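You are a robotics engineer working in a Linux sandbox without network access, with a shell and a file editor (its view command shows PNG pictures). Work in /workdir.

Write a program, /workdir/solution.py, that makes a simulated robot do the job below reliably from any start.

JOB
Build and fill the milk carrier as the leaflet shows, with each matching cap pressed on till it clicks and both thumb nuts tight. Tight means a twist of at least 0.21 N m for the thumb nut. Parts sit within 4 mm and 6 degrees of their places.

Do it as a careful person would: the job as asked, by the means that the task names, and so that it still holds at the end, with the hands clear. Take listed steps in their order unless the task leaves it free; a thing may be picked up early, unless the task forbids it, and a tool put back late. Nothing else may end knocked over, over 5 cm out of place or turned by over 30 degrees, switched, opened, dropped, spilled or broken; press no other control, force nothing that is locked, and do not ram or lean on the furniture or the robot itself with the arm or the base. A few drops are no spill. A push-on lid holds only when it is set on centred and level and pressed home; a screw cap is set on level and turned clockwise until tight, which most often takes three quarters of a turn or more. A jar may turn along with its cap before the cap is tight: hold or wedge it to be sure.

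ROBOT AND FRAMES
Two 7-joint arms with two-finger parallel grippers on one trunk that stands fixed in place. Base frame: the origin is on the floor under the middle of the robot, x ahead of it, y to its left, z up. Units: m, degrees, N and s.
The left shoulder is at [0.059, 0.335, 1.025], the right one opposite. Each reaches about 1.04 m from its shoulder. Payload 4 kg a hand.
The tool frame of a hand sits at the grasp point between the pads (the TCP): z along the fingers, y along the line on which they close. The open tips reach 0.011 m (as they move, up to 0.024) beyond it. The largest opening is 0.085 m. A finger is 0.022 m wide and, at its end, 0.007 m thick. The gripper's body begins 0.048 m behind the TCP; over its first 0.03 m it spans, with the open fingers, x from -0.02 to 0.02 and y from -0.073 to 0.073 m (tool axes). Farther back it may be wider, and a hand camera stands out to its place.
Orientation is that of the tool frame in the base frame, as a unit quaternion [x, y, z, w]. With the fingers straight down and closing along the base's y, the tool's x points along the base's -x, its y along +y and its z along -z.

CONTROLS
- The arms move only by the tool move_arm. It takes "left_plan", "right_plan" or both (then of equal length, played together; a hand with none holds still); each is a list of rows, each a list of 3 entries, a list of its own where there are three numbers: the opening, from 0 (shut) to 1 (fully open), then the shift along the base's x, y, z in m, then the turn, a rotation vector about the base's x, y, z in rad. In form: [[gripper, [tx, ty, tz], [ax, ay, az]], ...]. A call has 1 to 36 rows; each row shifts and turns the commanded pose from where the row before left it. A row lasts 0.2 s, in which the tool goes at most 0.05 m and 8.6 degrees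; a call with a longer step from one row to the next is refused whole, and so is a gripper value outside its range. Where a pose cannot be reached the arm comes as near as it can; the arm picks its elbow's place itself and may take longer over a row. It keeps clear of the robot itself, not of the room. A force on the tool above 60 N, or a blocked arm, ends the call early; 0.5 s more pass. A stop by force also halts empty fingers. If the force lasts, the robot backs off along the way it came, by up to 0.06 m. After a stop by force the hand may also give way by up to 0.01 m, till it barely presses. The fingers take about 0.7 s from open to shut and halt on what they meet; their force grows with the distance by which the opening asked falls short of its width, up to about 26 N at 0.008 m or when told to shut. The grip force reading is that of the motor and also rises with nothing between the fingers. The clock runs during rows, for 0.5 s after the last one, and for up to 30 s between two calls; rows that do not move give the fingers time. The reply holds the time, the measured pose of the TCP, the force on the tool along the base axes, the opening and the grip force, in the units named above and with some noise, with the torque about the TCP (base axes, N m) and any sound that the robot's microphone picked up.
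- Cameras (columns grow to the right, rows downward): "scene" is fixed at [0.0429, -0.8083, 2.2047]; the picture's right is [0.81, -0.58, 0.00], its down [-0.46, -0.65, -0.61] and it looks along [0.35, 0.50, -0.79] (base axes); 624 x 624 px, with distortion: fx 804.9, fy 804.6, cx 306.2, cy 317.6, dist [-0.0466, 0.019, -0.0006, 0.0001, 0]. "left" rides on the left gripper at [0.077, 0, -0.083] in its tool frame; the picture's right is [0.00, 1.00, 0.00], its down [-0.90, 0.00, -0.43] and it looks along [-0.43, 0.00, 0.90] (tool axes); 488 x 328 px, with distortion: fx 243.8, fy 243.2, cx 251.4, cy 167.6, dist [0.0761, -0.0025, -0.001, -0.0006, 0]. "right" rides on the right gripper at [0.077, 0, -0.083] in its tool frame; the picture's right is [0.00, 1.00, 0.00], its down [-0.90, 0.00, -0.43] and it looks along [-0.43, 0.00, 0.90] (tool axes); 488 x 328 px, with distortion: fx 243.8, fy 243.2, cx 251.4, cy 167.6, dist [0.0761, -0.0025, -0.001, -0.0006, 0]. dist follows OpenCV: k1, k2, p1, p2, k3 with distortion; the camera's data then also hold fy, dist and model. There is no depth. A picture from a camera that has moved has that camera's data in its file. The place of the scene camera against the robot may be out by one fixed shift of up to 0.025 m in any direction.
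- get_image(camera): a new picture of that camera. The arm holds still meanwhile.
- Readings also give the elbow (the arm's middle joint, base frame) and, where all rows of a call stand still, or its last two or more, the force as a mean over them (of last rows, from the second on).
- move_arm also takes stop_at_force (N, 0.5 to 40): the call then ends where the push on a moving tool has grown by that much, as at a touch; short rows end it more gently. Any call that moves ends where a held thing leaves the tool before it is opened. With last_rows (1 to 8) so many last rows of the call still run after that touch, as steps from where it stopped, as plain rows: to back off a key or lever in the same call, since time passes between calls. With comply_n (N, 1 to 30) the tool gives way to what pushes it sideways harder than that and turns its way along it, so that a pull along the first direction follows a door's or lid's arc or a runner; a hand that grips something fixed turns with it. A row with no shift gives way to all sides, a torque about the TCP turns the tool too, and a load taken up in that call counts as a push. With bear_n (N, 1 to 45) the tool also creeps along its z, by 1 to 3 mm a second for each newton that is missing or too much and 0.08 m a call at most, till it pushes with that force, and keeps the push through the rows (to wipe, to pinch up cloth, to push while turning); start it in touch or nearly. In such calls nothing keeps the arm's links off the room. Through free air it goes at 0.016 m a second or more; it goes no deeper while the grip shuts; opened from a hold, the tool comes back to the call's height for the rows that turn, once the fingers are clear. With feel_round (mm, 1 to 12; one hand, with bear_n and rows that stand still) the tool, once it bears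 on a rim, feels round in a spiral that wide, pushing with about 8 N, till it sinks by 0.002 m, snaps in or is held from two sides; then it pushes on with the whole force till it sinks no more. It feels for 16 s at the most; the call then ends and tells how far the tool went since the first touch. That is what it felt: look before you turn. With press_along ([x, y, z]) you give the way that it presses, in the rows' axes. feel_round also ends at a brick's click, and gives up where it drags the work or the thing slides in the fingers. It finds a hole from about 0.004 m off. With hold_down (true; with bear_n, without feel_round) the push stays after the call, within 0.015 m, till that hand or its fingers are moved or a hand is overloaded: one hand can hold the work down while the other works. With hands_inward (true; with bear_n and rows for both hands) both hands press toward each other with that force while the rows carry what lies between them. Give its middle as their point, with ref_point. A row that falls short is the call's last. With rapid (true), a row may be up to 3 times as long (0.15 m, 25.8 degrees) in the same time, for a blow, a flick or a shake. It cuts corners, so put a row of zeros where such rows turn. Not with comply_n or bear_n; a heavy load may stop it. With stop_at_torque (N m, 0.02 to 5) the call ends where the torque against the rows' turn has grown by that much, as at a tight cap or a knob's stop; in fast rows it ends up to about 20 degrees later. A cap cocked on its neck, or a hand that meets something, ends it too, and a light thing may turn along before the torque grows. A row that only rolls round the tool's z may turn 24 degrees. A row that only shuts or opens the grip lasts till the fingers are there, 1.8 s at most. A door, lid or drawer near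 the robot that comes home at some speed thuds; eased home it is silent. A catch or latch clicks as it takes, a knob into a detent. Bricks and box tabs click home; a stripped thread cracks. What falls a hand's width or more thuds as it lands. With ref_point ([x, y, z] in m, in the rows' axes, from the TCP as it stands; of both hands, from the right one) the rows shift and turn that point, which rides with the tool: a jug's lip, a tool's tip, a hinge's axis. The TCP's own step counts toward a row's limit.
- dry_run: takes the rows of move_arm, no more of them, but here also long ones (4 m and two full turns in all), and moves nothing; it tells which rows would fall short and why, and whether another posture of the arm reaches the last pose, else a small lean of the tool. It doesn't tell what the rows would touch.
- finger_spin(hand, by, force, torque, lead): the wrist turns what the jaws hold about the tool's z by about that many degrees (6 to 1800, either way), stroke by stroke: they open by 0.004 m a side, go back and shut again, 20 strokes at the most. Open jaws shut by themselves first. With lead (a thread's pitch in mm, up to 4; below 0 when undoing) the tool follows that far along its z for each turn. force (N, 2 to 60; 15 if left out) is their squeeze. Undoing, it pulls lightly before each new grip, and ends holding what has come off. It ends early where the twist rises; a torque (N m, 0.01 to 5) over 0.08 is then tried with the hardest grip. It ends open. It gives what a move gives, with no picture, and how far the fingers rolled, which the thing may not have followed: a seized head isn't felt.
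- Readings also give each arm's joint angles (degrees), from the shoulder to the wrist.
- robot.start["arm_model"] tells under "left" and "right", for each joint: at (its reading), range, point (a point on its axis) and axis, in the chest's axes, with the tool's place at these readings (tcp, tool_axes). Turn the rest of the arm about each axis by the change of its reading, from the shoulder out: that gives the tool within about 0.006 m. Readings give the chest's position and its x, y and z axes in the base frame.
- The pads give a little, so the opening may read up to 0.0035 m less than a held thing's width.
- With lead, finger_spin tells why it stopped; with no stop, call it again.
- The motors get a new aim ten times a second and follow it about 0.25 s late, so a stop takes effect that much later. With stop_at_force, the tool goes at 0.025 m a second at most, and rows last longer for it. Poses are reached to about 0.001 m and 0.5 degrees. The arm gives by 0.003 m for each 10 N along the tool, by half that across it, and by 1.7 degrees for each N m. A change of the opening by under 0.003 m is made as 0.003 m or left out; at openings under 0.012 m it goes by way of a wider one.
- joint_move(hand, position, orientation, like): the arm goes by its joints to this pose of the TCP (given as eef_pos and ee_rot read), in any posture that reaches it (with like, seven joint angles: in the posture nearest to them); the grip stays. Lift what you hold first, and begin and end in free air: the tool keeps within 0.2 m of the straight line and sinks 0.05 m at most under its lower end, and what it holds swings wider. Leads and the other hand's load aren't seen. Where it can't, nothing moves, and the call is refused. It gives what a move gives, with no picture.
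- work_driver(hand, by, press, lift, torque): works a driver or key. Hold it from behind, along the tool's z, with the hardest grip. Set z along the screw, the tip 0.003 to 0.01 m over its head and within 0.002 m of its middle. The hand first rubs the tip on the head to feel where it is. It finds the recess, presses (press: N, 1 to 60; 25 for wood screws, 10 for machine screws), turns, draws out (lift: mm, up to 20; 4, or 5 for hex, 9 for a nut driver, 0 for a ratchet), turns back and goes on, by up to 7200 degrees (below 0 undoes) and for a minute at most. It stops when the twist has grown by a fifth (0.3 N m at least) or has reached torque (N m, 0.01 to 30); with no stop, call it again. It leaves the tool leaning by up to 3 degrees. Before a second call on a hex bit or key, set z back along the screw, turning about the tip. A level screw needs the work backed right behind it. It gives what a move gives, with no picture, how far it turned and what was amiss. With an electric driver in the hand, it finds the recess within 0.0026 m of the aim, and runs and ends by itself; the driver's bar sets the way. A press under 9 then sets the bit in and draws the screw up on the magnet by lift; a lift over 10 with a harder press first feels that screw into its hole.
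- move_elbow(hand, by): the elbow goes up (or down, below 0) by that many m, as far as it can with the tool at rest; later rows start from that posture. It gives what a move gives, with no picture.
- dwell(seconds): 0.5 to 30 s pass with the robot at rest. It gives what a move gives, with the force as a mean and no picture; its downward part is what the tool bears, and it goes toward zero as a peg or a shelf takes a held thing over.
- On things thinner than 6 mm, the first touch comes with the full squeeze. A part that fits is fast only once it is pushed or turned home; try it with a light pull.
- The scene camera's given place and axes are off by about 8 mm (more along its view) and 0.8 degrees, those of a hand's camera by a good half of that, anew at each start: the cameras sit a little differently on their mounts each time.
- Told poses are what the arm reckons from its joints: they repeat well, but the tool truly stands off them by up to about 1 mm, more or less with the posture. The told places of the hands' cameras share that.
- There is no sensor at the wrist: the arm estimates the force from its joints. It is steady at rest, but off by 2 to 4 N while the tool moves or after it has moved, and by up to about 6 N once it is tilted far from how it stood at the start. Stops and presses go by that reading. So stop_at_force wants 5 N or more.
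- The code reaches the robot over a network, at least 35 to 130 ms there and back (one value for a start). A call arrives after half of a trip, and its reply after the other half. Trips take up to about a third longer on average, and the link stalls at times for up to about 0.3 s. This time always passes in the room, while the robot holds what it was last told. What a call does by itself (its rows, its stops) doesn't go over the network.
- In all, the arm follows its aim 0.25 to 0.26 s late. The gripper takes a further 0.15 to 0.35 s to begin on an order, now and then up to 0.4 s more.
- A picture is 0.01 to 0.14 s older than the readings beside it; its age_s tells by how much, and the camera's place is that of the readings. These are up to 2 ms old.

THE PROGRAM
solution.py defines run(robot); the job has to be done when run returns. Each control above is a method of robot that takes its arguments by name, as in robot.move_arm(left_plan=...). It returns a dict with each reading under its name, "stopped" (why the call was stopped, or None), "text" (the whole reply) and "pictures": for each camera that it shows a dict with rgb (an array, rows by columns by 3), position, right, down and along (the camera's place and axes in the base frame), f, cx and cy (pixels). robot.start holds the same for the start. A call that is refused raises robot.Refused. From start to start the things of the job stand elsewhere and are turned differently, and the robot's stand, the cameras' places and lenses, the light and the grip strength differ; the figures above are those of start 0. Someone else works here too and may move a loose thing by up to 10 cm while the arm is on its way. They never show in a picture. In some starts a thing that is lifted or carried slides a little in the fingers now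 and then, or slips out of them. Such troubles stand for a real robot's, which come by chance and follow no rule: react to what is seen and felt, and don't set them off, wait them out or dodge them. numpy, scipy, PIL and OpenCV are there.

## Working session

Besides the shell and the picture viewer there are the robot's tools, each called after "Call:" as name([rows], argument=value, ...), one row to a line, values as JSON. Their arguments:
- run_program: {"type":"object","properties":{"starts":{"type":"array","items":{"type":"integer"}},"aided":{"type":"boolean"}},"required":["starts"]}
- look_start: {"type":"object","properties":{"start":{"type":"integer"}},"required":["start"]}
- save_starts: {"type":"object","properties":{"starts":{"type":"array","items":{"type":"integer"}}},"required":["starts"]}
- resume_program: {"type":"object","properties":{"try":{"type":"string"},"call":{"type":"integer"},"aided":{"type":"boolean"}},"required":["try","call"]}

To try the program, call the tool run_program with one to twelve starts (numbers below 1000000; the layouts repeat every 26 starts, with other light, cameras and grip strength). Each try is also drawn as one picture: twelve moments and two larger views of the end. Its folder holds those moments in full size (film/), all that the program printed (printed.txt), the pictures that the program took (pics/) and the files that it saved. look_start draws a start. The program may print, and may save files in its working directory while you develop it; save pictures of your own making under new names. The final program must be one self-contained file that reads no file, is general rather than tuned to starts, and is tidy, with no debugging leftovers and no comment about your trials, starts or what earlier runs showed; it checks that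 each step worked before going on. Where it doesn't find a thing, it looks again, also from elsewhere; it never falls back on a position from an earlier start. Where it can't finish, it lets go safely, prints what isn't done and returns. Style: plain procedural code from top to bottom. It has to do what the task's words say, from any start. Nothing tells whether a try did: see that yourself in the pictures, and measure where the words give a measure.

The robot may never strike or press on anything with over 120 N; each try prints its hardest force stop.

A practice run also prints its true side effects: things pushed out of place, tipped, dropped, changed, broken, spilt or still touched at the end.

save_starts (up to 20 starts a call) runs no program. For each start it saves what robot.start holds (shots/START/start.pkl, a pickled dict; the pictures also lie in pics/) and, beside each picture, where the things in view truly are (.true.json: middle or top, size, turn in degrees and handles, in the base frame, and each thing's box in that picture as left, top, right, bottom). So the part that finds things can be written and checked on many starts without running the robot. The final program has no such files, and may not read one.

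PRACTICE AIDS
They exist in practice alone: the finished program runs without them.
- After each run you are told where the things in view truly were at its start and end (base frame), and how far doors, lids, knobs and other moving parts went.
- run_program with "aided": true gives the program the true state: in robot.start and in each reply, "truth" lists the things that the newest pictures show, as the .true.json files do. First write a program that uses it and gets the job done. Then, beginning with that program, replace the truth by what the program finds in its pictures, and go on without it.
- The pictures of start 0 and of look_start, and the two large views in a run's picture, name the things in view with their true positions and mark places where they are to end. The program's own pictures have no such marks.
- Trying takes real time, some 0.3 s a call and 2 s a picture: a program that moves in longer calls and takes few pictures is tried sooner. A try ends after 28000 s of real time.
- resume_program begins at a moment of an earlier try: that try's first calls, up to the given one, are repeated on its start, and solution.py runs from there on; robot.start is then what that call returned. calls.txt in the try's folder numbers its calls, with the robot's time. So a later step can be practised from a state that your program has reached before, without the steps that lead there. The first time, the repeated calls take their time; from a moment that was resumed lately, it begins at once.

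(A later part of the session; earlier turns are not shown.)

Call:
run_program(starts=[107,111,119,82,130,131,132,133,134,135,136,137])

```text
start 107: the program ran to its end; ended at 1501 s after 638 calls; force stops 0; side effects: none; picture: runs/034_start107/film.png
truly, at the start (base frame, m): carrier floor middle [0.718, -0.091, 0.844], turned -86.0 degrees; end board middle [0.705, 0.333, 0.835], turned -102.0 degrees; side board middle [0.687, 0.244, 0.78], turned -12.0 degrees; short divider middle [0.665, 0.14, 0.775], turned -102.0 degrees; freezer block middle [0.679, -0.439, 0.792], turned 2.0 degrees; end board middle [0.695, 0.286, 0.835], turned -102.0 degrees; side board middle [0.68, 0.211, 0.78], turned -12.0 degrees; short divider middle [0.659, 0.109, 0.775], turned -102.0 degrees; freezer block middle [0.517, -0.092, 0.792], turned -112.0 degrees; long divider middle [0.672, 0.176, 0.775], turned -12.0 degrees; handle bar middle [0.854, -0.038, 0.748], turned -97.0 degrees; plain milk bottle middle [0.627, -0.284, 0.81], turned 5.0 degrees; cacao milk bottle middle [0.77, -0.391, 0.81], turned -37.0 degrees; cacao milk bottle middle [0.582, -0.395, 0.81], turned 68.0 degrees; plain milk bottle middle [0.521, -0.486, 0.81], turned -41.0 degrees; thumb nut middle [0.582, -0.119, 0.748], turned 149.0 degrees
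truly, at the end (base frame, m): carrier floor middle [0.603, -0.07, 0.844], turned -86.0 degrees; end board middle [0.597, 0.018, 0.833], turned 94.0 degrees; side board middle [0.535, -0.076, 0.792], turned -86.0 degrees; freezer block middle [0.639, -0.068, 0.809], turned 94.0 degrees; end board middle [0.609, -0.159, 0.833], turned -86.0 degrees; side board middle [0.672, -0.065, 0.792], turned -86.0 degrees; short divider middle [0.603, -0.053, 0.787], turned -85.0 degrees; freezer block middle [0.567, -0.072, 0.809], turned -85.0 degrees; long divider middle [0.604, -0.071, 0.787], turned -86.0 degrees; handle bar middle [0.603, -0.07, 0.924], turned -86.0 degrees; plain milk bottle middle [0.643, -0.118, 0.827], turned 67.0 degrees; cacao milk bottle middle [0.636, -0.016, 0.827], turned 42.0 degrees; cacao milk bottle middle [0.571, -0.123, 0.827], turned 163.0 degrees; plain milk bottle middle [0.564, -0.022, 0.827], turned 38.0 degrees; thumb nut middle [0.596, 0.037, 0.94], turned 99.0 degrees; thumb nut middle [0.611, -0.178, 0.94], turned -125.0 degrees
[638] [120] 92 wall 0.08

start 111: the program ran to its end; ended at 1543 s after 689 calls; force stops 0; side effects: none; picture: runs/034_start111/film.png
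truly, at the start (base frame, m): carrier floor middle [0.709, -0.078, 0.844], turned -91.0 degrees; end board middle [0.758, 0.352, 0.835], turned -99.0 degrees; side board middle [0.743, 0.263, 0.78], turned -9.0 degrees; short divider middle [0.726, 0.158, 0.775], turned -99.0 degrees; freezer block middle [0.516, -0.104, 0.792], turned -176.0 degrees; end board middle [0.75, 0.305, 0.835], turned -99.0 degrees; side board middle [0.738, 0.229, 0.78], turned -9.0 degrees; short divider middle [0.721, 0.127, 0.775], turned -99.0 degrees; freezer block middle [0.532, -0.268, 0.792], turned -137.0 degrees; long divider middle [0.732, 0.194, 0.775], turned -9.0 degrees; handle bar middle [0.852, -0.107, 0.748], turned -84.0 degrees; plain milk bottle middle [0.699, -0.263, 0.81], turned -59.0 degrees; cacao milk bottle middle [0.605, -0.426, 0.81], turned 115.0 degrees; cacao milk bottle middle [0.612, -0.279, 0.81], turned -7.0 degrees; plain milk bottle middle [0.839, -0.285, 0.81], turned 86.0 degrees; thumb nut middle [0.577, -0.04, 0.748], turned -168.0 degrees
truly, at the end (base frame, m): carrier floor middle [0.604, -0.041, 0.844], turned -86.0 degrees; end board middle [0.599, 0.047, 0.833], turned 93.0 degrees; side board middle [0.535, -0.045, 0.792], turned -87.0 degrees; short divider middle [0.606, -0.06, 0.787], turned -87.0 degrees; freezer block middle [0.64, -0.04, 0.809], turned 93.0 degrees; end board middle [0.61, -0.129, 0.833], turned -87.0 degrees; side board middle [0.674, -0.038, 0.792], turned -87.0 degrees; short divider middle [0.603, -0.024, 0.787], turned -87.0 degrees; freezer block middle [0.569, -0.043, 0.809], turned -87.0 degrees; long divider middle [0.605, -0.042, 0.787], turned -86.0 degrees; handle bar middle [0.604, -0.041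, 0.924], turned -87.0 degrees; plain milk bottle middle [0.567, 0.006, 0.827], turned 5.0 degrees; cacao milk bottle middle [0.575, -0.094, 0.827], turned -137.0 degrees; cacao milk bottle middle [0.636, 0.009, 0.827], turned 67.0 degrees; plain milk bottle middle [0.642, -0.09, 0.827], turned 15.0 degrees; thumb nut middle [0.597, 0.066, 0.94], turned 114.0 degrees
DROP cap 3 541 z 25
LF cap 3 555 0.20 tilt0 z0
FA nut 1 616
[689] [135] 114 wall 0.07

start 119: the program ran to its end; ended at 1278 s after 519 calls; force stops 0; side effects: none; picture: runs/034_start119/film.png
truly, at the start (base frame, m): carrier floor middle [0.624, 0.441, 0.844], turned -45.0 degrees; end board middle [0.356, 0.735, 0.835], turned -44.0 degrees; side board middle [0.421, 0.672, 0.78], turned 46.0 degrees; short divider middle [0.497, 0.598, 0.775], turned -44.0 degrees; freezer block middle [0.578, 0.31, 0.792], turned -149.0 degrees; end board middle [0.39, 0.702, 0.835], turned -44.0 degrees; side board middle [0.445, 0.648, 0.78], turned 46.0 degrees; short divider middle [0.519, 0.575, 0.775], turned -44.0 degrees; freezer block middle [0.666, 0.151, 0.792], turned -158.0 degrees; long divider middle [0.471, 0.623, 0.775], turned 46.0 degrees; handle bar middle [0.698, 0.601, 0.748], turned -49.0 degrees; plain milk bottle middle [0.743, 0.2, 0.81], turned 163.0 degrees; cacao milk bottle middle [0.937, 0.211, 0.81], turned -48.0 degrees; cacao milk bottle middle [0.782, 0.067, 0.81], turned -141.0 degrees; plain milk bottle middle [0.873, 0.394, 0.81], turned -179.0 degrees; thumb nut middle [0.692, 0.274, 0.748], turned -35.0 degrees
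truly, at the end (base frame, m): carrier floor middle [0.624, 0.441, 0.844], turned -45.0 degrees; end board middle [0.563, 0.503, 0.833], turned 135.0 degrees; side board middle [0.674, 0.49, 0.792], turned -45.0 degrees; short divider middle [0.638, 0.428, 0.787], turned -45.0 degrees; freezer block middle [0.6, 0.416, 0.809], turned -45.0 degrees; end board middle [0.687, 0.379, 0.833], turned -45.0 degrees; side board middle [0.576, 0.392, 0.792], turned -45.0 degrees; short divider middle [0.613, 0.454, 0.787], turned -46.0 degrees; freezer block middle [0.651, 0.466, 0.809], turned -46.0 degrees; handle bar middle [0.625, 0.441, 0.924], turned -45.0 degrees; plain milk bottle middle [0.564, 0.451, 0.827], turned 132.0 degrees; cacao milk bottle middle [0.615, 0.502, 0.827], turned 72.0 degrees; cacao milk bottle middle [0.634, 0.379, 0.827], turned -140.0 degrees; thumb nut middle [0.701, 0.364, 0.94], turned -44.0 degrees; thumb nut middle [0.548, 0.517, 0.94], turned -37.0 degrees; red cap middle [0.634, 0.379, 0.893], turned -45.0 degrees
[519] [101] 77 wall 0.14

start 82: the program ran to its end; ended at 1801 s after 856 calls; force stops 0; side effects: none; picture: runs/034_start82/film.png
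truly, at the start (base frame, m): carrier floor middle [0.703, -0.03, 0.844], turned -90.0 degrees; end board middle [0.712, 0.362, 0.835], turned -90.0 degrees; side board middle [0.712, 0.271, 0.78], turned 0.0 degrees; short divider middle [0.712, 0.165, 0.775], turned -90.0 degrees; freezer block middle [0.876, -0.352, 0.792], turned 8.0 degrees; end board middle [0.712, 0.314, 0.835], turned -90.0 degrees; side board middle [0.712, 0.237, 0.78], turned 0.0 degrees; short divider middle [0.712, 0.133, 0.775], turned -90.0 degrees; freezer block middle [0.548, -0.04, 0.792], turned 99.0 degrees; long divider middle [0.712, 0.201, 0.775], turned 0.0 degrees; handle bar middle [0.848, -0.032, 0.748], turned -85.0 degrees; plain milk bottle middle [0.71, -0.242, 0.81], turned 12.0 degrees; cacao milk bottle middle [0.532, -0.351, 0.81], turned -94.0 degrees; cacao milk bottle middle [0.735, -0.329, 0.81], turned 101.0 degrees; plain milk bottle middle [0.857, -0.214, 0.81], turned -87.0 degrees; thumb nut middle [0.621, -0.232, 0.748], turned -72.0 degrees
truly, at the end (base frame, m): carrier floor middle [0.604, -0.039, 0.844], turned -86.0 degrees; end board middle [0.61, -0.127, 0.833], turned -86.0 degrees; side board middle [0.673, -0.035, 0.792], turned -86.0 degrees; short divider middle [0.605, -0.056, 0.787], turned -87.0 degrees; freezer block middle [0.57, -0.041, 0.809], turned 94.0 degrees; end board middle [0.599, 0.049, 0.833], turned 94.0 degrees; side board middle [0.535, -0.044, 0.792], turned -86.0 degrees; short divider middle [0.602, -0.021, 0.787], turned -86.0 degrees; freezer block middle [0.64, -0.037, 0.809], turned 94.0 degrees; long divider middle [0.604, -0.039, 0.787], turned -86.0 degrees; handle bar middle [0.604, -0.04, 0.924], turned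 -86.0 degrees; plain milk bottle middle [0.566, 0.009, 0.827], turned 60.0 degrees; cacao milk bottle middle [0.636, 0.014, 0.827], turned -14.0 degrees; cacao milk bottle middle [0.573, -0.091, 0.827], turned -165.0 degrees; plain milk bottle middle [0.644, -0.088, 0.827], turned -158.0 degrees; thumb nut middle [0.611, -0.147, 0.94], turned -69.0 degrees
DROP side board 1 254 z 60
LF side board 1 278 0.31 tilt0 z17
WD 397
WD 479
LF short divider 1 507 0.30 tilt7 z4
[856] [136] 139 wall 0.11

start 130: the program ran to its end; ended at 1375 s after 549 calls; force stops 0; side effects: none; picture: runs/034_start130/film.png
truly, at the start (base frame, m): carrier floor middle [0.697, 0.02, 0.844], turned -92.0 degrees; end board middle [0.756, 0.425, 0.835], turned -91.0 degrees; side board middle [0.753, 0.334, 0.78], turned -1.0 degrees; short divider middle [0.75, 0.228, 0.775], turned -91.0 degrees; freezer block middle [0.607, -0.35, 0.792], turned 117.0 degrees; end board middle [0.754, 0.377, 0.835], turned -91.0 degrees; side board middle [0.752, 0.3, 0.78], turned -1.0 degrees; short divider middle [0.75, 0.196, 0.775], turned -91.0 degrees; freezer block middle [0.765, -0.275, 0.792], turned -89.0 degrees; long divider middle [0.751, 0.264, 0.775], turned -1.0 degrees; handle bar middle [0.826, 0.038, 0.748], turned -89.0 degrees; plain milk bottle middle [0.694, -0.352, 0.81], turned 51.0 degrees; cacao milk bottle middle [0.706, -0.207, 0.81], turned 111.0 degrees; cacao milk bottle middle [0.618, -0.241, 0.81], turned 54.0 degrees; plain milk bottle middle [0.804, -0.158, 0.81], turned -90.0 degrees; thumb nut middle [0.549, -0.106, 0.748], turned -88.0 degrees
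truly, at the end (base frame, m): carrier floor middle [0.604, 0.024, 0.844], turned -86.0 degrees; end board middle [0.598, 0.112, 0.833], turned 94.0 degrees; side board middle [0.673, 0.028, 0.792], turned -86.0 degrees; short divider middle [0.606, 0.006, 0.787], turned -86.0 degrees; freezer block middle [0.569, 0.021, 0.809], turned 94.0 degrees; end board middle [0.61, -0.064, 0.833], turned -86.0 degrees; side board middle [0.535, 0.019, 0.792], turned -86.0 degrees; short divider middle [0.603, 0.041, 0.787], turned -85.0 degrees; freezer block middle [0.639, 0.026, 0.809], turned -86.0 degrees; long divider middle [0.604, 0.024, 0.787], turned -86.0 degrees; handle bar middle [0.604, 0.024, 0.924], turned -86.0 degrees; plain milk bottle middle [0.562, 0.074, 0.827], turned 115.0 degrees; cacao milk bottle middle [0.573, -0.029, 0.827], turned -169.0 degrees; cacao milk bottle middle [0.636, 0.077, 0.827], turned 118.0 degrees; plain milk bottle middle [0.643, -0.024, 0.827], turned -26.0 degrees; thumb nut middle [0.611, -0.084, 0.94], turned -69.0 degrees
[549] [116] 95 wall 0.14

start 131: the program ran to its end; ended at 1471 s after 604 calls; force stops 0; side effects: none; picture: runs/034_start131/film.png
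truly, at the start (base frame, m): carrier floor middle [0.714, -0.01, 0.844], turned -94.0 degrees; end board middle [0.765, 0.395, 0.835], turned -95.0 degrees; side board middle [0.757, 0.304, 0.78], turned -5.0 degrees; short divider middle [0.749, 0.198, 0.775], turned -95.0 degrees; freezer block middle [0.537, 0.012, 0.792], turned -137.0 degrees; end board middle [0.761, 0.347, 0.835], turned -95.0 degrees; side board middle [0.755, 0.27, 0.78], turned -5.0 degrees; short divider middle [0.746, 0.167, 0.775], turned -95.0 degrees; freezer block middle [0.756, -0.21, 0.792], turned 126.0 degrees; long divider middle [0.752, 0.234, 0.775], turned -5.0 degrees; handle bar middle [0.861, -0.057, 0.748], turned -92.0 degrees; plain milk bottle middle [0.632, -0.219, 0.81], turned -82.0 degrees; cacao milk bottle middle [0.566, -0.312, 0.81], turned 36.0 degrees; cacao milk bottle middle [0.806, -0.325, 0.81], turned -79.0 degrees; plain milk bottle middle [0.644, -0.402, 0.81], turned -4.0 degrees; thumb nut middle [0.569, 0.09, 0.748], turned -23.0 degrees
truly, at the end (base frame, m): carrier floor middle [0.604, -0.001, 0.844], turned -86.0 degrees; end board middle [0.598, 0.087, 0.833], turned 94.0 degrees; side board middle [0.536, -0.006, 0.792], turned -86.0 degrees; short divider middle [0.606, -0.018, 0.787], turned -85.0 degrees; freezer block middle [0.568, -0.003, 0.809], turned -85.0 degrees; end board middle [0.611, -0.089, 0.833], turned -86.0 degrees; side board middle [0.673, 0.004, 0.792], turned -85.0 degrees; short divider middle [0.603, 0.017, 0.787], turned -85.0 degrees; freezer block middle [0.641, 0.002, 0.809], turned 95.0 degrees; long divider middle [0.604, -0.001, 0.787], turned -85.0 degrees; handle bar middle [0.604, -0.002, 0.924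], turned -86.0 degrees; plain milk bottle middle [0.566, 0.047, 0.827], turned -34.0 degrees; cacao milk bottle middle [0.573, -0.053, 0.827], turned 131.0 degrees; cacao milk bottle middle [0.636, 0.052, 0.827], turned -1.0 degrees; plain milk bottle middle [0.643, -0.048, 0.827], turned 61.0 degrees; thumb nut middle [0.596, 0.107, 0.94], turned -46.0 degrees
FA nut 2 532
[604] [128] 107 wall 0.11

start 132: the program ran to its end; ended at 1537 s after 653 calls; force stops 0; side effects: none; picture: runs/034_start132/film.png
truly, at the start (base frame, m): carrier floor middle [0.709, -0.08, 0.844], turned -89.0 degrees; end board middle [0.696, 0.335, 0.835], turned -88.0 degrees; side board middle [0.699, 0.244, 0.78], turned 2.0 degrees; short divider middle [0.703, 0.139, 0.775], turned -88.0 degrees; freezer block middle [0.574, -0.255, 0.792], turned 35.0 degrees; end board middle [0.698, 0.287, 0.835], turned -88.0 degrees; side board middle [0.701, 0.21, 0.78], turned 2.0 degrees; short divider middle [0.704, 0.107, 0.775], turned -88.0 degrees; freezer block middle [0.683, -0.357, 0.792], turned 18.0 degrees; long divider middle [0.702, 0.175, 0.775], turned 2.0 degrees; handle bar middle [0.882, -0.102, 0.748], turned -93.0 degrees; plain milk bottle middle [0.77, -0.306, 0.81], turned -171.0 degrees; cacao milk bottle middle [0.675, -0.448, 0.81], turned 50.0 degrees; cacao milk bottle middle [0.574, -0.391, 0.81], turned -102.0 degrees; plain milk bottle middle [0.559, -0.495, 0.81], turned 145.0 degrees; thumb nut middle [0.503, -0.208, 0.748], turned 30.0 degrees
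truly, at the end (base frame, m): carrier floor middle [0.603, -0.065, 0.844], turned -86.0 degrees; end board middle [0.608, -0.153, 0.833], turned -86.0 degrees; side board middle [0.671, -0.061, 0.792], turned -87.0 degrees; freezer block middle [0.638, -0.064, 0.809], turned 94.0 degrees; end board middle [0.597, 0.023, 0.833], turned 94.0 degrees; side board middle [0.534, -0.07, 0.792], turned -86.0 degrees; short divider middle [0.601, -0.048, 0.787], turned -87.0 degrees; freezer block middle [0.567, -0.067, 0.809], turned 94.0 degrees; long divider middle [0.603, -0.066, 0.787], turned -86.0 degrees; handle bar middle [0.602, -0.065, 0.924], turned -86.0 degrees; plain milk bottle middle [0.564, -0.017, 0.827], turned -107.0 degrees; cacao milk bottle middle [0.57, -0.119, 0.827], turned 158.0 degrees; cacao milk bottle middle [0.635, -0.012, 0.827], turned -8.0 degrees; plain milk bottle middle [0.641, -0.114, 0.827], turned -136.0 degrees; thumb nut middle [0.61, -0.173, 0.94], turned 19.0 degrees; thumb nut middle [0.596, 0.043, 0.94], turned 4.0 degrees
WD 196
FA cap 3 475
[653] [122] 94 wall 0.14

start 133: the program ran to its end; ended at 1340 s after 722 calls; force stops 0; side effects: none; picture: runs/034_start133/film.png
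truly, at the start (base frame, m): carrier floor middle [0.718, -0.091, 0.844], turned -86.0 degrees; end board middle [0.705, 0.333, 0.835], turned -102.0 degrees; side board middle [0.687, 0.244, 0.78], turned -12.0 degrees; short divider middle [0.665, 0.14, 0.775], turned -102.0 degrees; freezer block middle [0.679, -0.439, 0.792], turned 2.0 degrees; end board middle [0.695, 0.286, 0.835], turned -102.0 degrees; side board middle [0.68, 0.211, 0.78], turned -12.0 degrees; short divider middle [0.659, 0.109, 0.775], turned -102.0 degrees; freezer block middle [0.517, -0.092, 0.792], turned -112.0 degrees; long divider middle [0.672, 0.176, 0.775], turned -12.0 degrees; handle bar middle [0.854, -0.038, 0.748], turned -97.0 degrees; plain milk bottle middle [0.627, -0.284, 0.81], turned 5.0 degrees; cacao milk bottle middle [0.77, -0.391, 0.81], turned -37.0 degrees; cacao milk bottle middle [0.582, -0.395, 0.81], turned 68.0 degrees; plain milk bottle middle [0.521, -0.486, 0.81], turned -41.0 degrees; thumb nut middle [0.582, -0.119, 0.748], turned 149.0 degrees
truly, at the end (base frame, m): carrier floor middle [0.604, -0.069, 0.844], turned -86.0 degrees; end board middle [0.598, 0.019, 0.833], turned 94.0 degrees; side board middle [0.535, -0.074, 0.792], turned -86.0 degrees; freezer block middle [0.641, -0.067, 0.809], turned 94.0 degrees; end board middle [0.61, -0.157, 0.833], turned -86.0 degrees; side board middle [0.674, -0.064, 0.792], turned -86.0 degrees; freezer block middle [0.569, -0.071, 0.809], turned -86.0 degrees; handle bar middle [0.823, -0.031, 0.748], turned -106.0 degrees; plain milk bottle middle [0.644, -0.117, 0.827], turned 69.0 degrees; cacao milk bottle middle [0.636, -0.016, 0.827], turned 180.0 degrees; cacao milk bottle middle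 [0.573, -0.122, 0.827], turned 162.0 degrees; plain milk bottle middle [0.565, -0.022, 0.827], turned 38.0 degrees; thumb nut middle [0.624, -0.479, 0.748], turned 119.0 degrees; thumb nut middle [0.758, -0.289, 0.75], turned -137.0 degrees; green cap middle [0.768, 0.015, 0.748], turned 11.0 degrees; red cap middle [0.741, 0.419, 0.748], turned 67.0 degrees
DROP long divider 211 z 47
LF long divider 234 0.19 tilt0 z17
DROP bottle 2 408 z 47
LF bottle 2 422 0.12 tilt90 z0
LF bottle 2 435 0.15 tilt90 z0
HO True 481
HO True 494
TROUBLE 566 the left arm was held up: fell short
TROUBLE 615 the left arm was held up: fell short
TROUBLE 665 the left arm was held up: fell short
TROUBLE 716 the left arm was held up: fell short
Not finished: the left arm was held up: fell short. Not in place: 4 x cap, 1 x bar, 2 x nut. The thumb nuts are not known to be tight.
[722] [126] 197 wall 0.04

start 134: the program ran to its end; ended at 1423 s after 605 calls; force stops 0; side effects: none; picture: runs/034_start134/film.png
truly, at the start (base frame, m): carrier floor middle [0.703, -0.03, 0.844], turned -90.0 degrees; end board middle [0.712, 0.362, 0.835], turned -90.0 degrees; side board middle [0.712, 0.271, 0.78], turned 0.0 degrees; short divider middle [0.712, 0.165, 0.775], turned -90.0 degrees; freezer block middle [0.876, -0.352, 0.792], turned 8.0 degrees; end board middle [0.712, 0.314, 0.835], turned -90.0 degrees; side board middle [0.712, 0.237, 0.78], turned 0.0 degrees; short divider middle [0.712, 0.133, 0.775], turned -90.0 degrees; freezer block middle [0.548, -0.04, 0.792], turned 99.0 degrees; long divider middle [0.712, 0.201, 0.775], turned 0.0 degrees; handle bar middle [0.848, -0.032, 0.748], turned -85.0 degrees; plain milk bottle middle [0.71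, -0.242, 0.81], turned 12.0 degrees; cacao milk bottle middle [0.532, -0.351, 0.81], turned -94.0 degrees; cacao milk bottle middle [0.735, -0.329, 0.81], turned 101.0 degrees; plain milk bottle middle [0.857, -0.214, 0.81], turned -87.0 degrees; thumb nut middle [0.621, -0.232, 0.748], turned -72.0 degrees
truly, at the end (base frame, m): carrier floor middle [0.604, -0.038, 0.844], turned -86.0 degrees; end board middle [0.61, -0.125, 0.833], turned -86.0 degrees; side board middle [0.673, -0.033, 0.792], turned -86.0 degrees; short divider middle [0.605, -0.056, 0.787], turned -86.0 degrees; freezer block middle [0.569, -0.04, 0.809], turned 94.0 degrees; end board middle [0.598, 0.05, 0.833], turned 94.0 degrees; side board middle [0.535, -0.043, 0.792], turned -86.0 degrees; short divider middle [0.603, -0.02, 0.787], turned -86.0 degrees; freezer block middle [0.64, -0.035, 0.809], turned 94.0 degrees; long divider middle [0.604, -0.038, 0.787], turned -87.0 degrees; handle bar middle [0.604, -0.038, 0.924], turned -87.0 degrees; plain milk bottle middle [0.565, 0.009, 0.827], turned 60.0 degrees; cacao milk bottle middle [0.636, 0.014, 0.827], turned -15.0 degrees; cacao milk bottle middle [0.569, -0.092, 0.827], turned -165.0 degrees; plain milk bottle middle [0.644, -0.085, 0.827], turned -159.0 degrees; thumb nut middle [0.611, -0.146, 0.94], turned -68.0 degrees
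[605] [120] 92 wall 0.13

start 135: the program ran to its end; ended at 1425 s after 564 calls; force stops 0; side effects: none; picture: runs/034_start135/film.png
truly, at the start (base frame, m): carrier floor middle [0.697, 0.037, 0.844], turned -95.0 degrees; end board middle [0.75, 0.464, 0.835], turned -89.0 degrees; side board middle [0.752, 0.373, 0.78], turned 1.0 degrees; short divider middle [0.754, 0.267, 0.775], turned -89.0 degrees; freezer block middle [0.547, -0.143, 0.792], turned -133.0 degrees; end board middle [0.751, 0.416, 0.835], turned -89.0 degrees; side board middle [0.753, 0.339, 0.78], turned 1.0 degrees; short divider middle [0.755, 0.235, 0.775], turned -89.0 degrees; freezer block middle [0.793, -0.359, 0.792], turned 179.0 degrees; long divider middle [0.753, 0.303, 0.775], turned 1.0 degrees; handle bar middle [0.863, -0.011, 0.748], turned -90.0 degrees; plain milk bottle middle [0.564, -0.256, 0.81], turned 41.0 degrees; cacao milk bottle middle [0.68, -0.275, 0.81], turned 78.0 degrees; cacao milk bottle middle [0.887, -0.25, 0.81], turned -128.0 degrees; plain milk bottle middle [0.581, -0.344, 0.81], turned -75.0 degrees; thumb nut middle [0.707, -0.174, 0.748], turned -141.0 degrees
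truly, at the end (base frame, m): carrier floor middle [0.604, 0.058, 0.844], turned -86.0 degrees; end board middle [0.599, 0.146, 0.833], turned 94.0 degrees; side board middle [0.536, 0.054, 0.792], turned -86.0 degrees; short divider middle [0.606, 0.04, 0.787], turned -86.0 degrees; freezer block middle [0.64, 0.061, 0.809], turned -86.0 degrees; end board middle [0.61, -0.03, 0.833], turned -86.0 degrees; side board middle [0.673, 0.063, 0.792], turned -86.0 degrees; short divider middle [0.603, 0.076, 0.787], turned -86.0 degrees; freezer block middle [0.569, 0.056, 0.809], turned 94.0 degrees; long divider middle [0.605, 0.058, 0.787], turned -86.0 degrees; handle bar middle [0.604, 0.059, 0.924], turned -86.0 degrees; plain milk bottle middle [0.644, 0.009, 0.827], turned 105.0 degrees; cacao milk bottle middle [0.573, 0.004, 0.827], turned 173.0 degrees; cacao milk bottle middle [0.637, 0.11, 0.827], turned -49.0 degrees; plain milk bottle middle [0.566, 0.107, 0.827], turned -13.0 degrees; thumb nut middle [0.611, -0.05, 0.94], turned -122.0 degrees
FA bar 1 101
[564] [121] 97 wall 0.11

start 136: the program ran to its end; ended at 1704 s after 694 calls; force stops 0; side effects: none; picture: runs/034_start136/film.png
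truly, at the start (base frame, m): carrier floor middle [0.703, -0.03, 0.844], turned -90.0 degrees; end board middle [0.686, 0.374, 0.835], turned -89.0 degrees; side board middle [0.687, 0.283, 0.78], turned 1.0 degrees; short divider middle [0.688, 0.177, 0.775], turned -89.0 degrees; freezer block middle [0.542, -0.19, 0.792], turned -37.0 degrees; end board middle [0.686, 0.326, 0.835], turned -89.0 degrees; side board middle [0.687, 0.249, 0.78], turned 1.0 degrees; short divider middle [0.688, 0.145, 0.775], turned -89.0 degrees; freezer block middle [0.764, -0.349, 0.792], turned -78.0 degrees; long divider middle [0.687, 0.213, 0.775], turned 1.0 degrees; handle bar middle [0.831, 0.114, 0.748], turned 95.0 degrees; plain milk bottle middle [0.815, -0.23, 0.81], turned -100.0 degrees; cacao milk bottle middle [0.675, -0.321, 0.81], turned -55.0 degrees; cacao milk bottle middle [0.686, -0.215, 0.81], turned -167.0 degrees; plain milk bottle middle [0.578, -0.359, 0.81], turned -159.0 degrees; thumb nut middle [0.552, -0.047, 0.748], turned 66.0 degrees
truly, at the end (base frame, m): carrier floor middle [0.603, -0.027, 0.844], turned -86.0 degrees; end board middle [0.598, 0.061, 0.833], turned 94.0 degrees; side board middle [0.673, -0.023, 0.792], turned -86.0 degrees; short divider middle [0.605, -0.046, 0.787], turned -86.0 degrees; freezer block middle [0.569, -0.03, 0.809], turned 94.0 degrees; end board middle [0.61, -0.115, 0.833], turned -86.0 degrees; side board middle [0.535, -0.033, 0.792], turned -86.0 degrees; short divider middle [0.602, -0.01, 0.787], turned -86.0 degrees; freezer block middle [0.64, -0.025, 0.809], turned -86.0 degrees; long divider middle [0.604, -0.028, 0.787], turned -86.0 degrees; handle bar middle [0.603, -0.027, 0.924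], turned 94.0 degrees; plain milk bottle middle [0.642, -0.076, 0.827], turned -35.0 degrees; cacao milk bottle middle [0.572, -0.081, 0.827], turned 40.0 degrees; cacao milk bottle middle [0.636, 0.025, 0.827], turned -102.0 degrees; plain milk bottle middle [0.565, 0.02, 0.827], turned -95.0 degrees; thumb nut middle [0.596, 0.081, 0.94], turned 122.0 degrees
FA cap 3 64
DROP nut 1 116 z 30
LF nut 1 133 0.23 tilt38 z0
DROP nut 1 599 z 25
LF nut 1 621 0.27 tilt0 z0
[694] [149] 170 wall 0.15

start 137: the program ran to its end; ended at 1486 s after 664 calls; force stops 0; side effects: none; picture: runs/034_start137/film.png
truly, at the start (base frame, m): carrier floor middle [0.709, -0.079, 0.844], turned -91.0 degrees; end board middle [0.758, 0.352, 0.835], turned -99.0 degrees; side board middle [0.743, 0.262, 0.78], turned -9.0 degrees; short divider middle [0.726, 0.158, 0.775], turned -99.0 degrees; freezer block middle [0.516, -0.104, 0.792], turned -176.0 degrees; end board middle [0.751, 0.305, 0.835], turned -99.0 degrees; side board middle [0.738, 0.229, 0.78], turned -9.0 degrees; short divider middle [0.721, 0.126, 0.775], turned -99.0 degrees; freezer block middle [0.532, -0.268, 0.792], turned -137.0 degrees; long divider middle [0.732, 0.193, 0.775], turned -9.0 degrees; handle bar middle [0.852, -0.108, 0.748], turned -84.0 degrees; plain milk bottle middle [0.699, -0.263, 0.81], turned -59.0 degrees; cacao milk bottle middle [0.605, -0.426, 0.81], turned 115.0 degrees; cacao milk bottle middle [0.612, -0.279, 0.81], turned -7.0 degrees; plain milk bottle middle [0.839, -0.285, 0.81], turned 86.0 degrees; thumb nut middle [0.577, -0.04, 0.748], turned -168.0 degrees
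truly, at the end (base frame, m): carrier floor middle [0.604, -0.043, 0.844], turned -86.0 degrees; end board middle [0.599, 0.045, 0.833], turned 94.0 degrees; side board middle [0.536, -0.047, 0.792], turned -86.0 degrees; short divider middle [0.606, -0.06, 0.787], turned -87.0 degrees; freezer block middle [0.641, -0.04, 0.809], turned 93.0 degrees; end board middle [0.61, -0.131, 0.833], turned -87.0 degrees; side board middle [0.674, -0.039, 0.792], turned -86.0 degrees; short divider middle [0.603, -0.025, 0.787], turned -86.0 degrees; freezer block middle [0.569, -0.045, 0.809], turned -87.0 degrees; long divider middle [0.604, -0.043, 0.787], turned -86.0 degrees; handle bar middle [0.604, -0.043, 0.924], turned -87.0 degrees; plain milk bottle middle [0.566, 0.005, 0.827], turned 7.0 degrees; cacao milk bottle middle [0.573, -0.095, 0.827], turned -135.0 degrees; cacao milk bottle middle [0.636, 0.009, 0.827], turned 72.0 degrees; plain milk bottle middle [0.644, -0.091, 0.827], turned 15.0 degrees; thumb nut middle [0.597, 0.065, 0.94], turned 112.0 degrees
FA bar 1 140
FA cap 3 510
[664] [128] 97 wall 0.08
```

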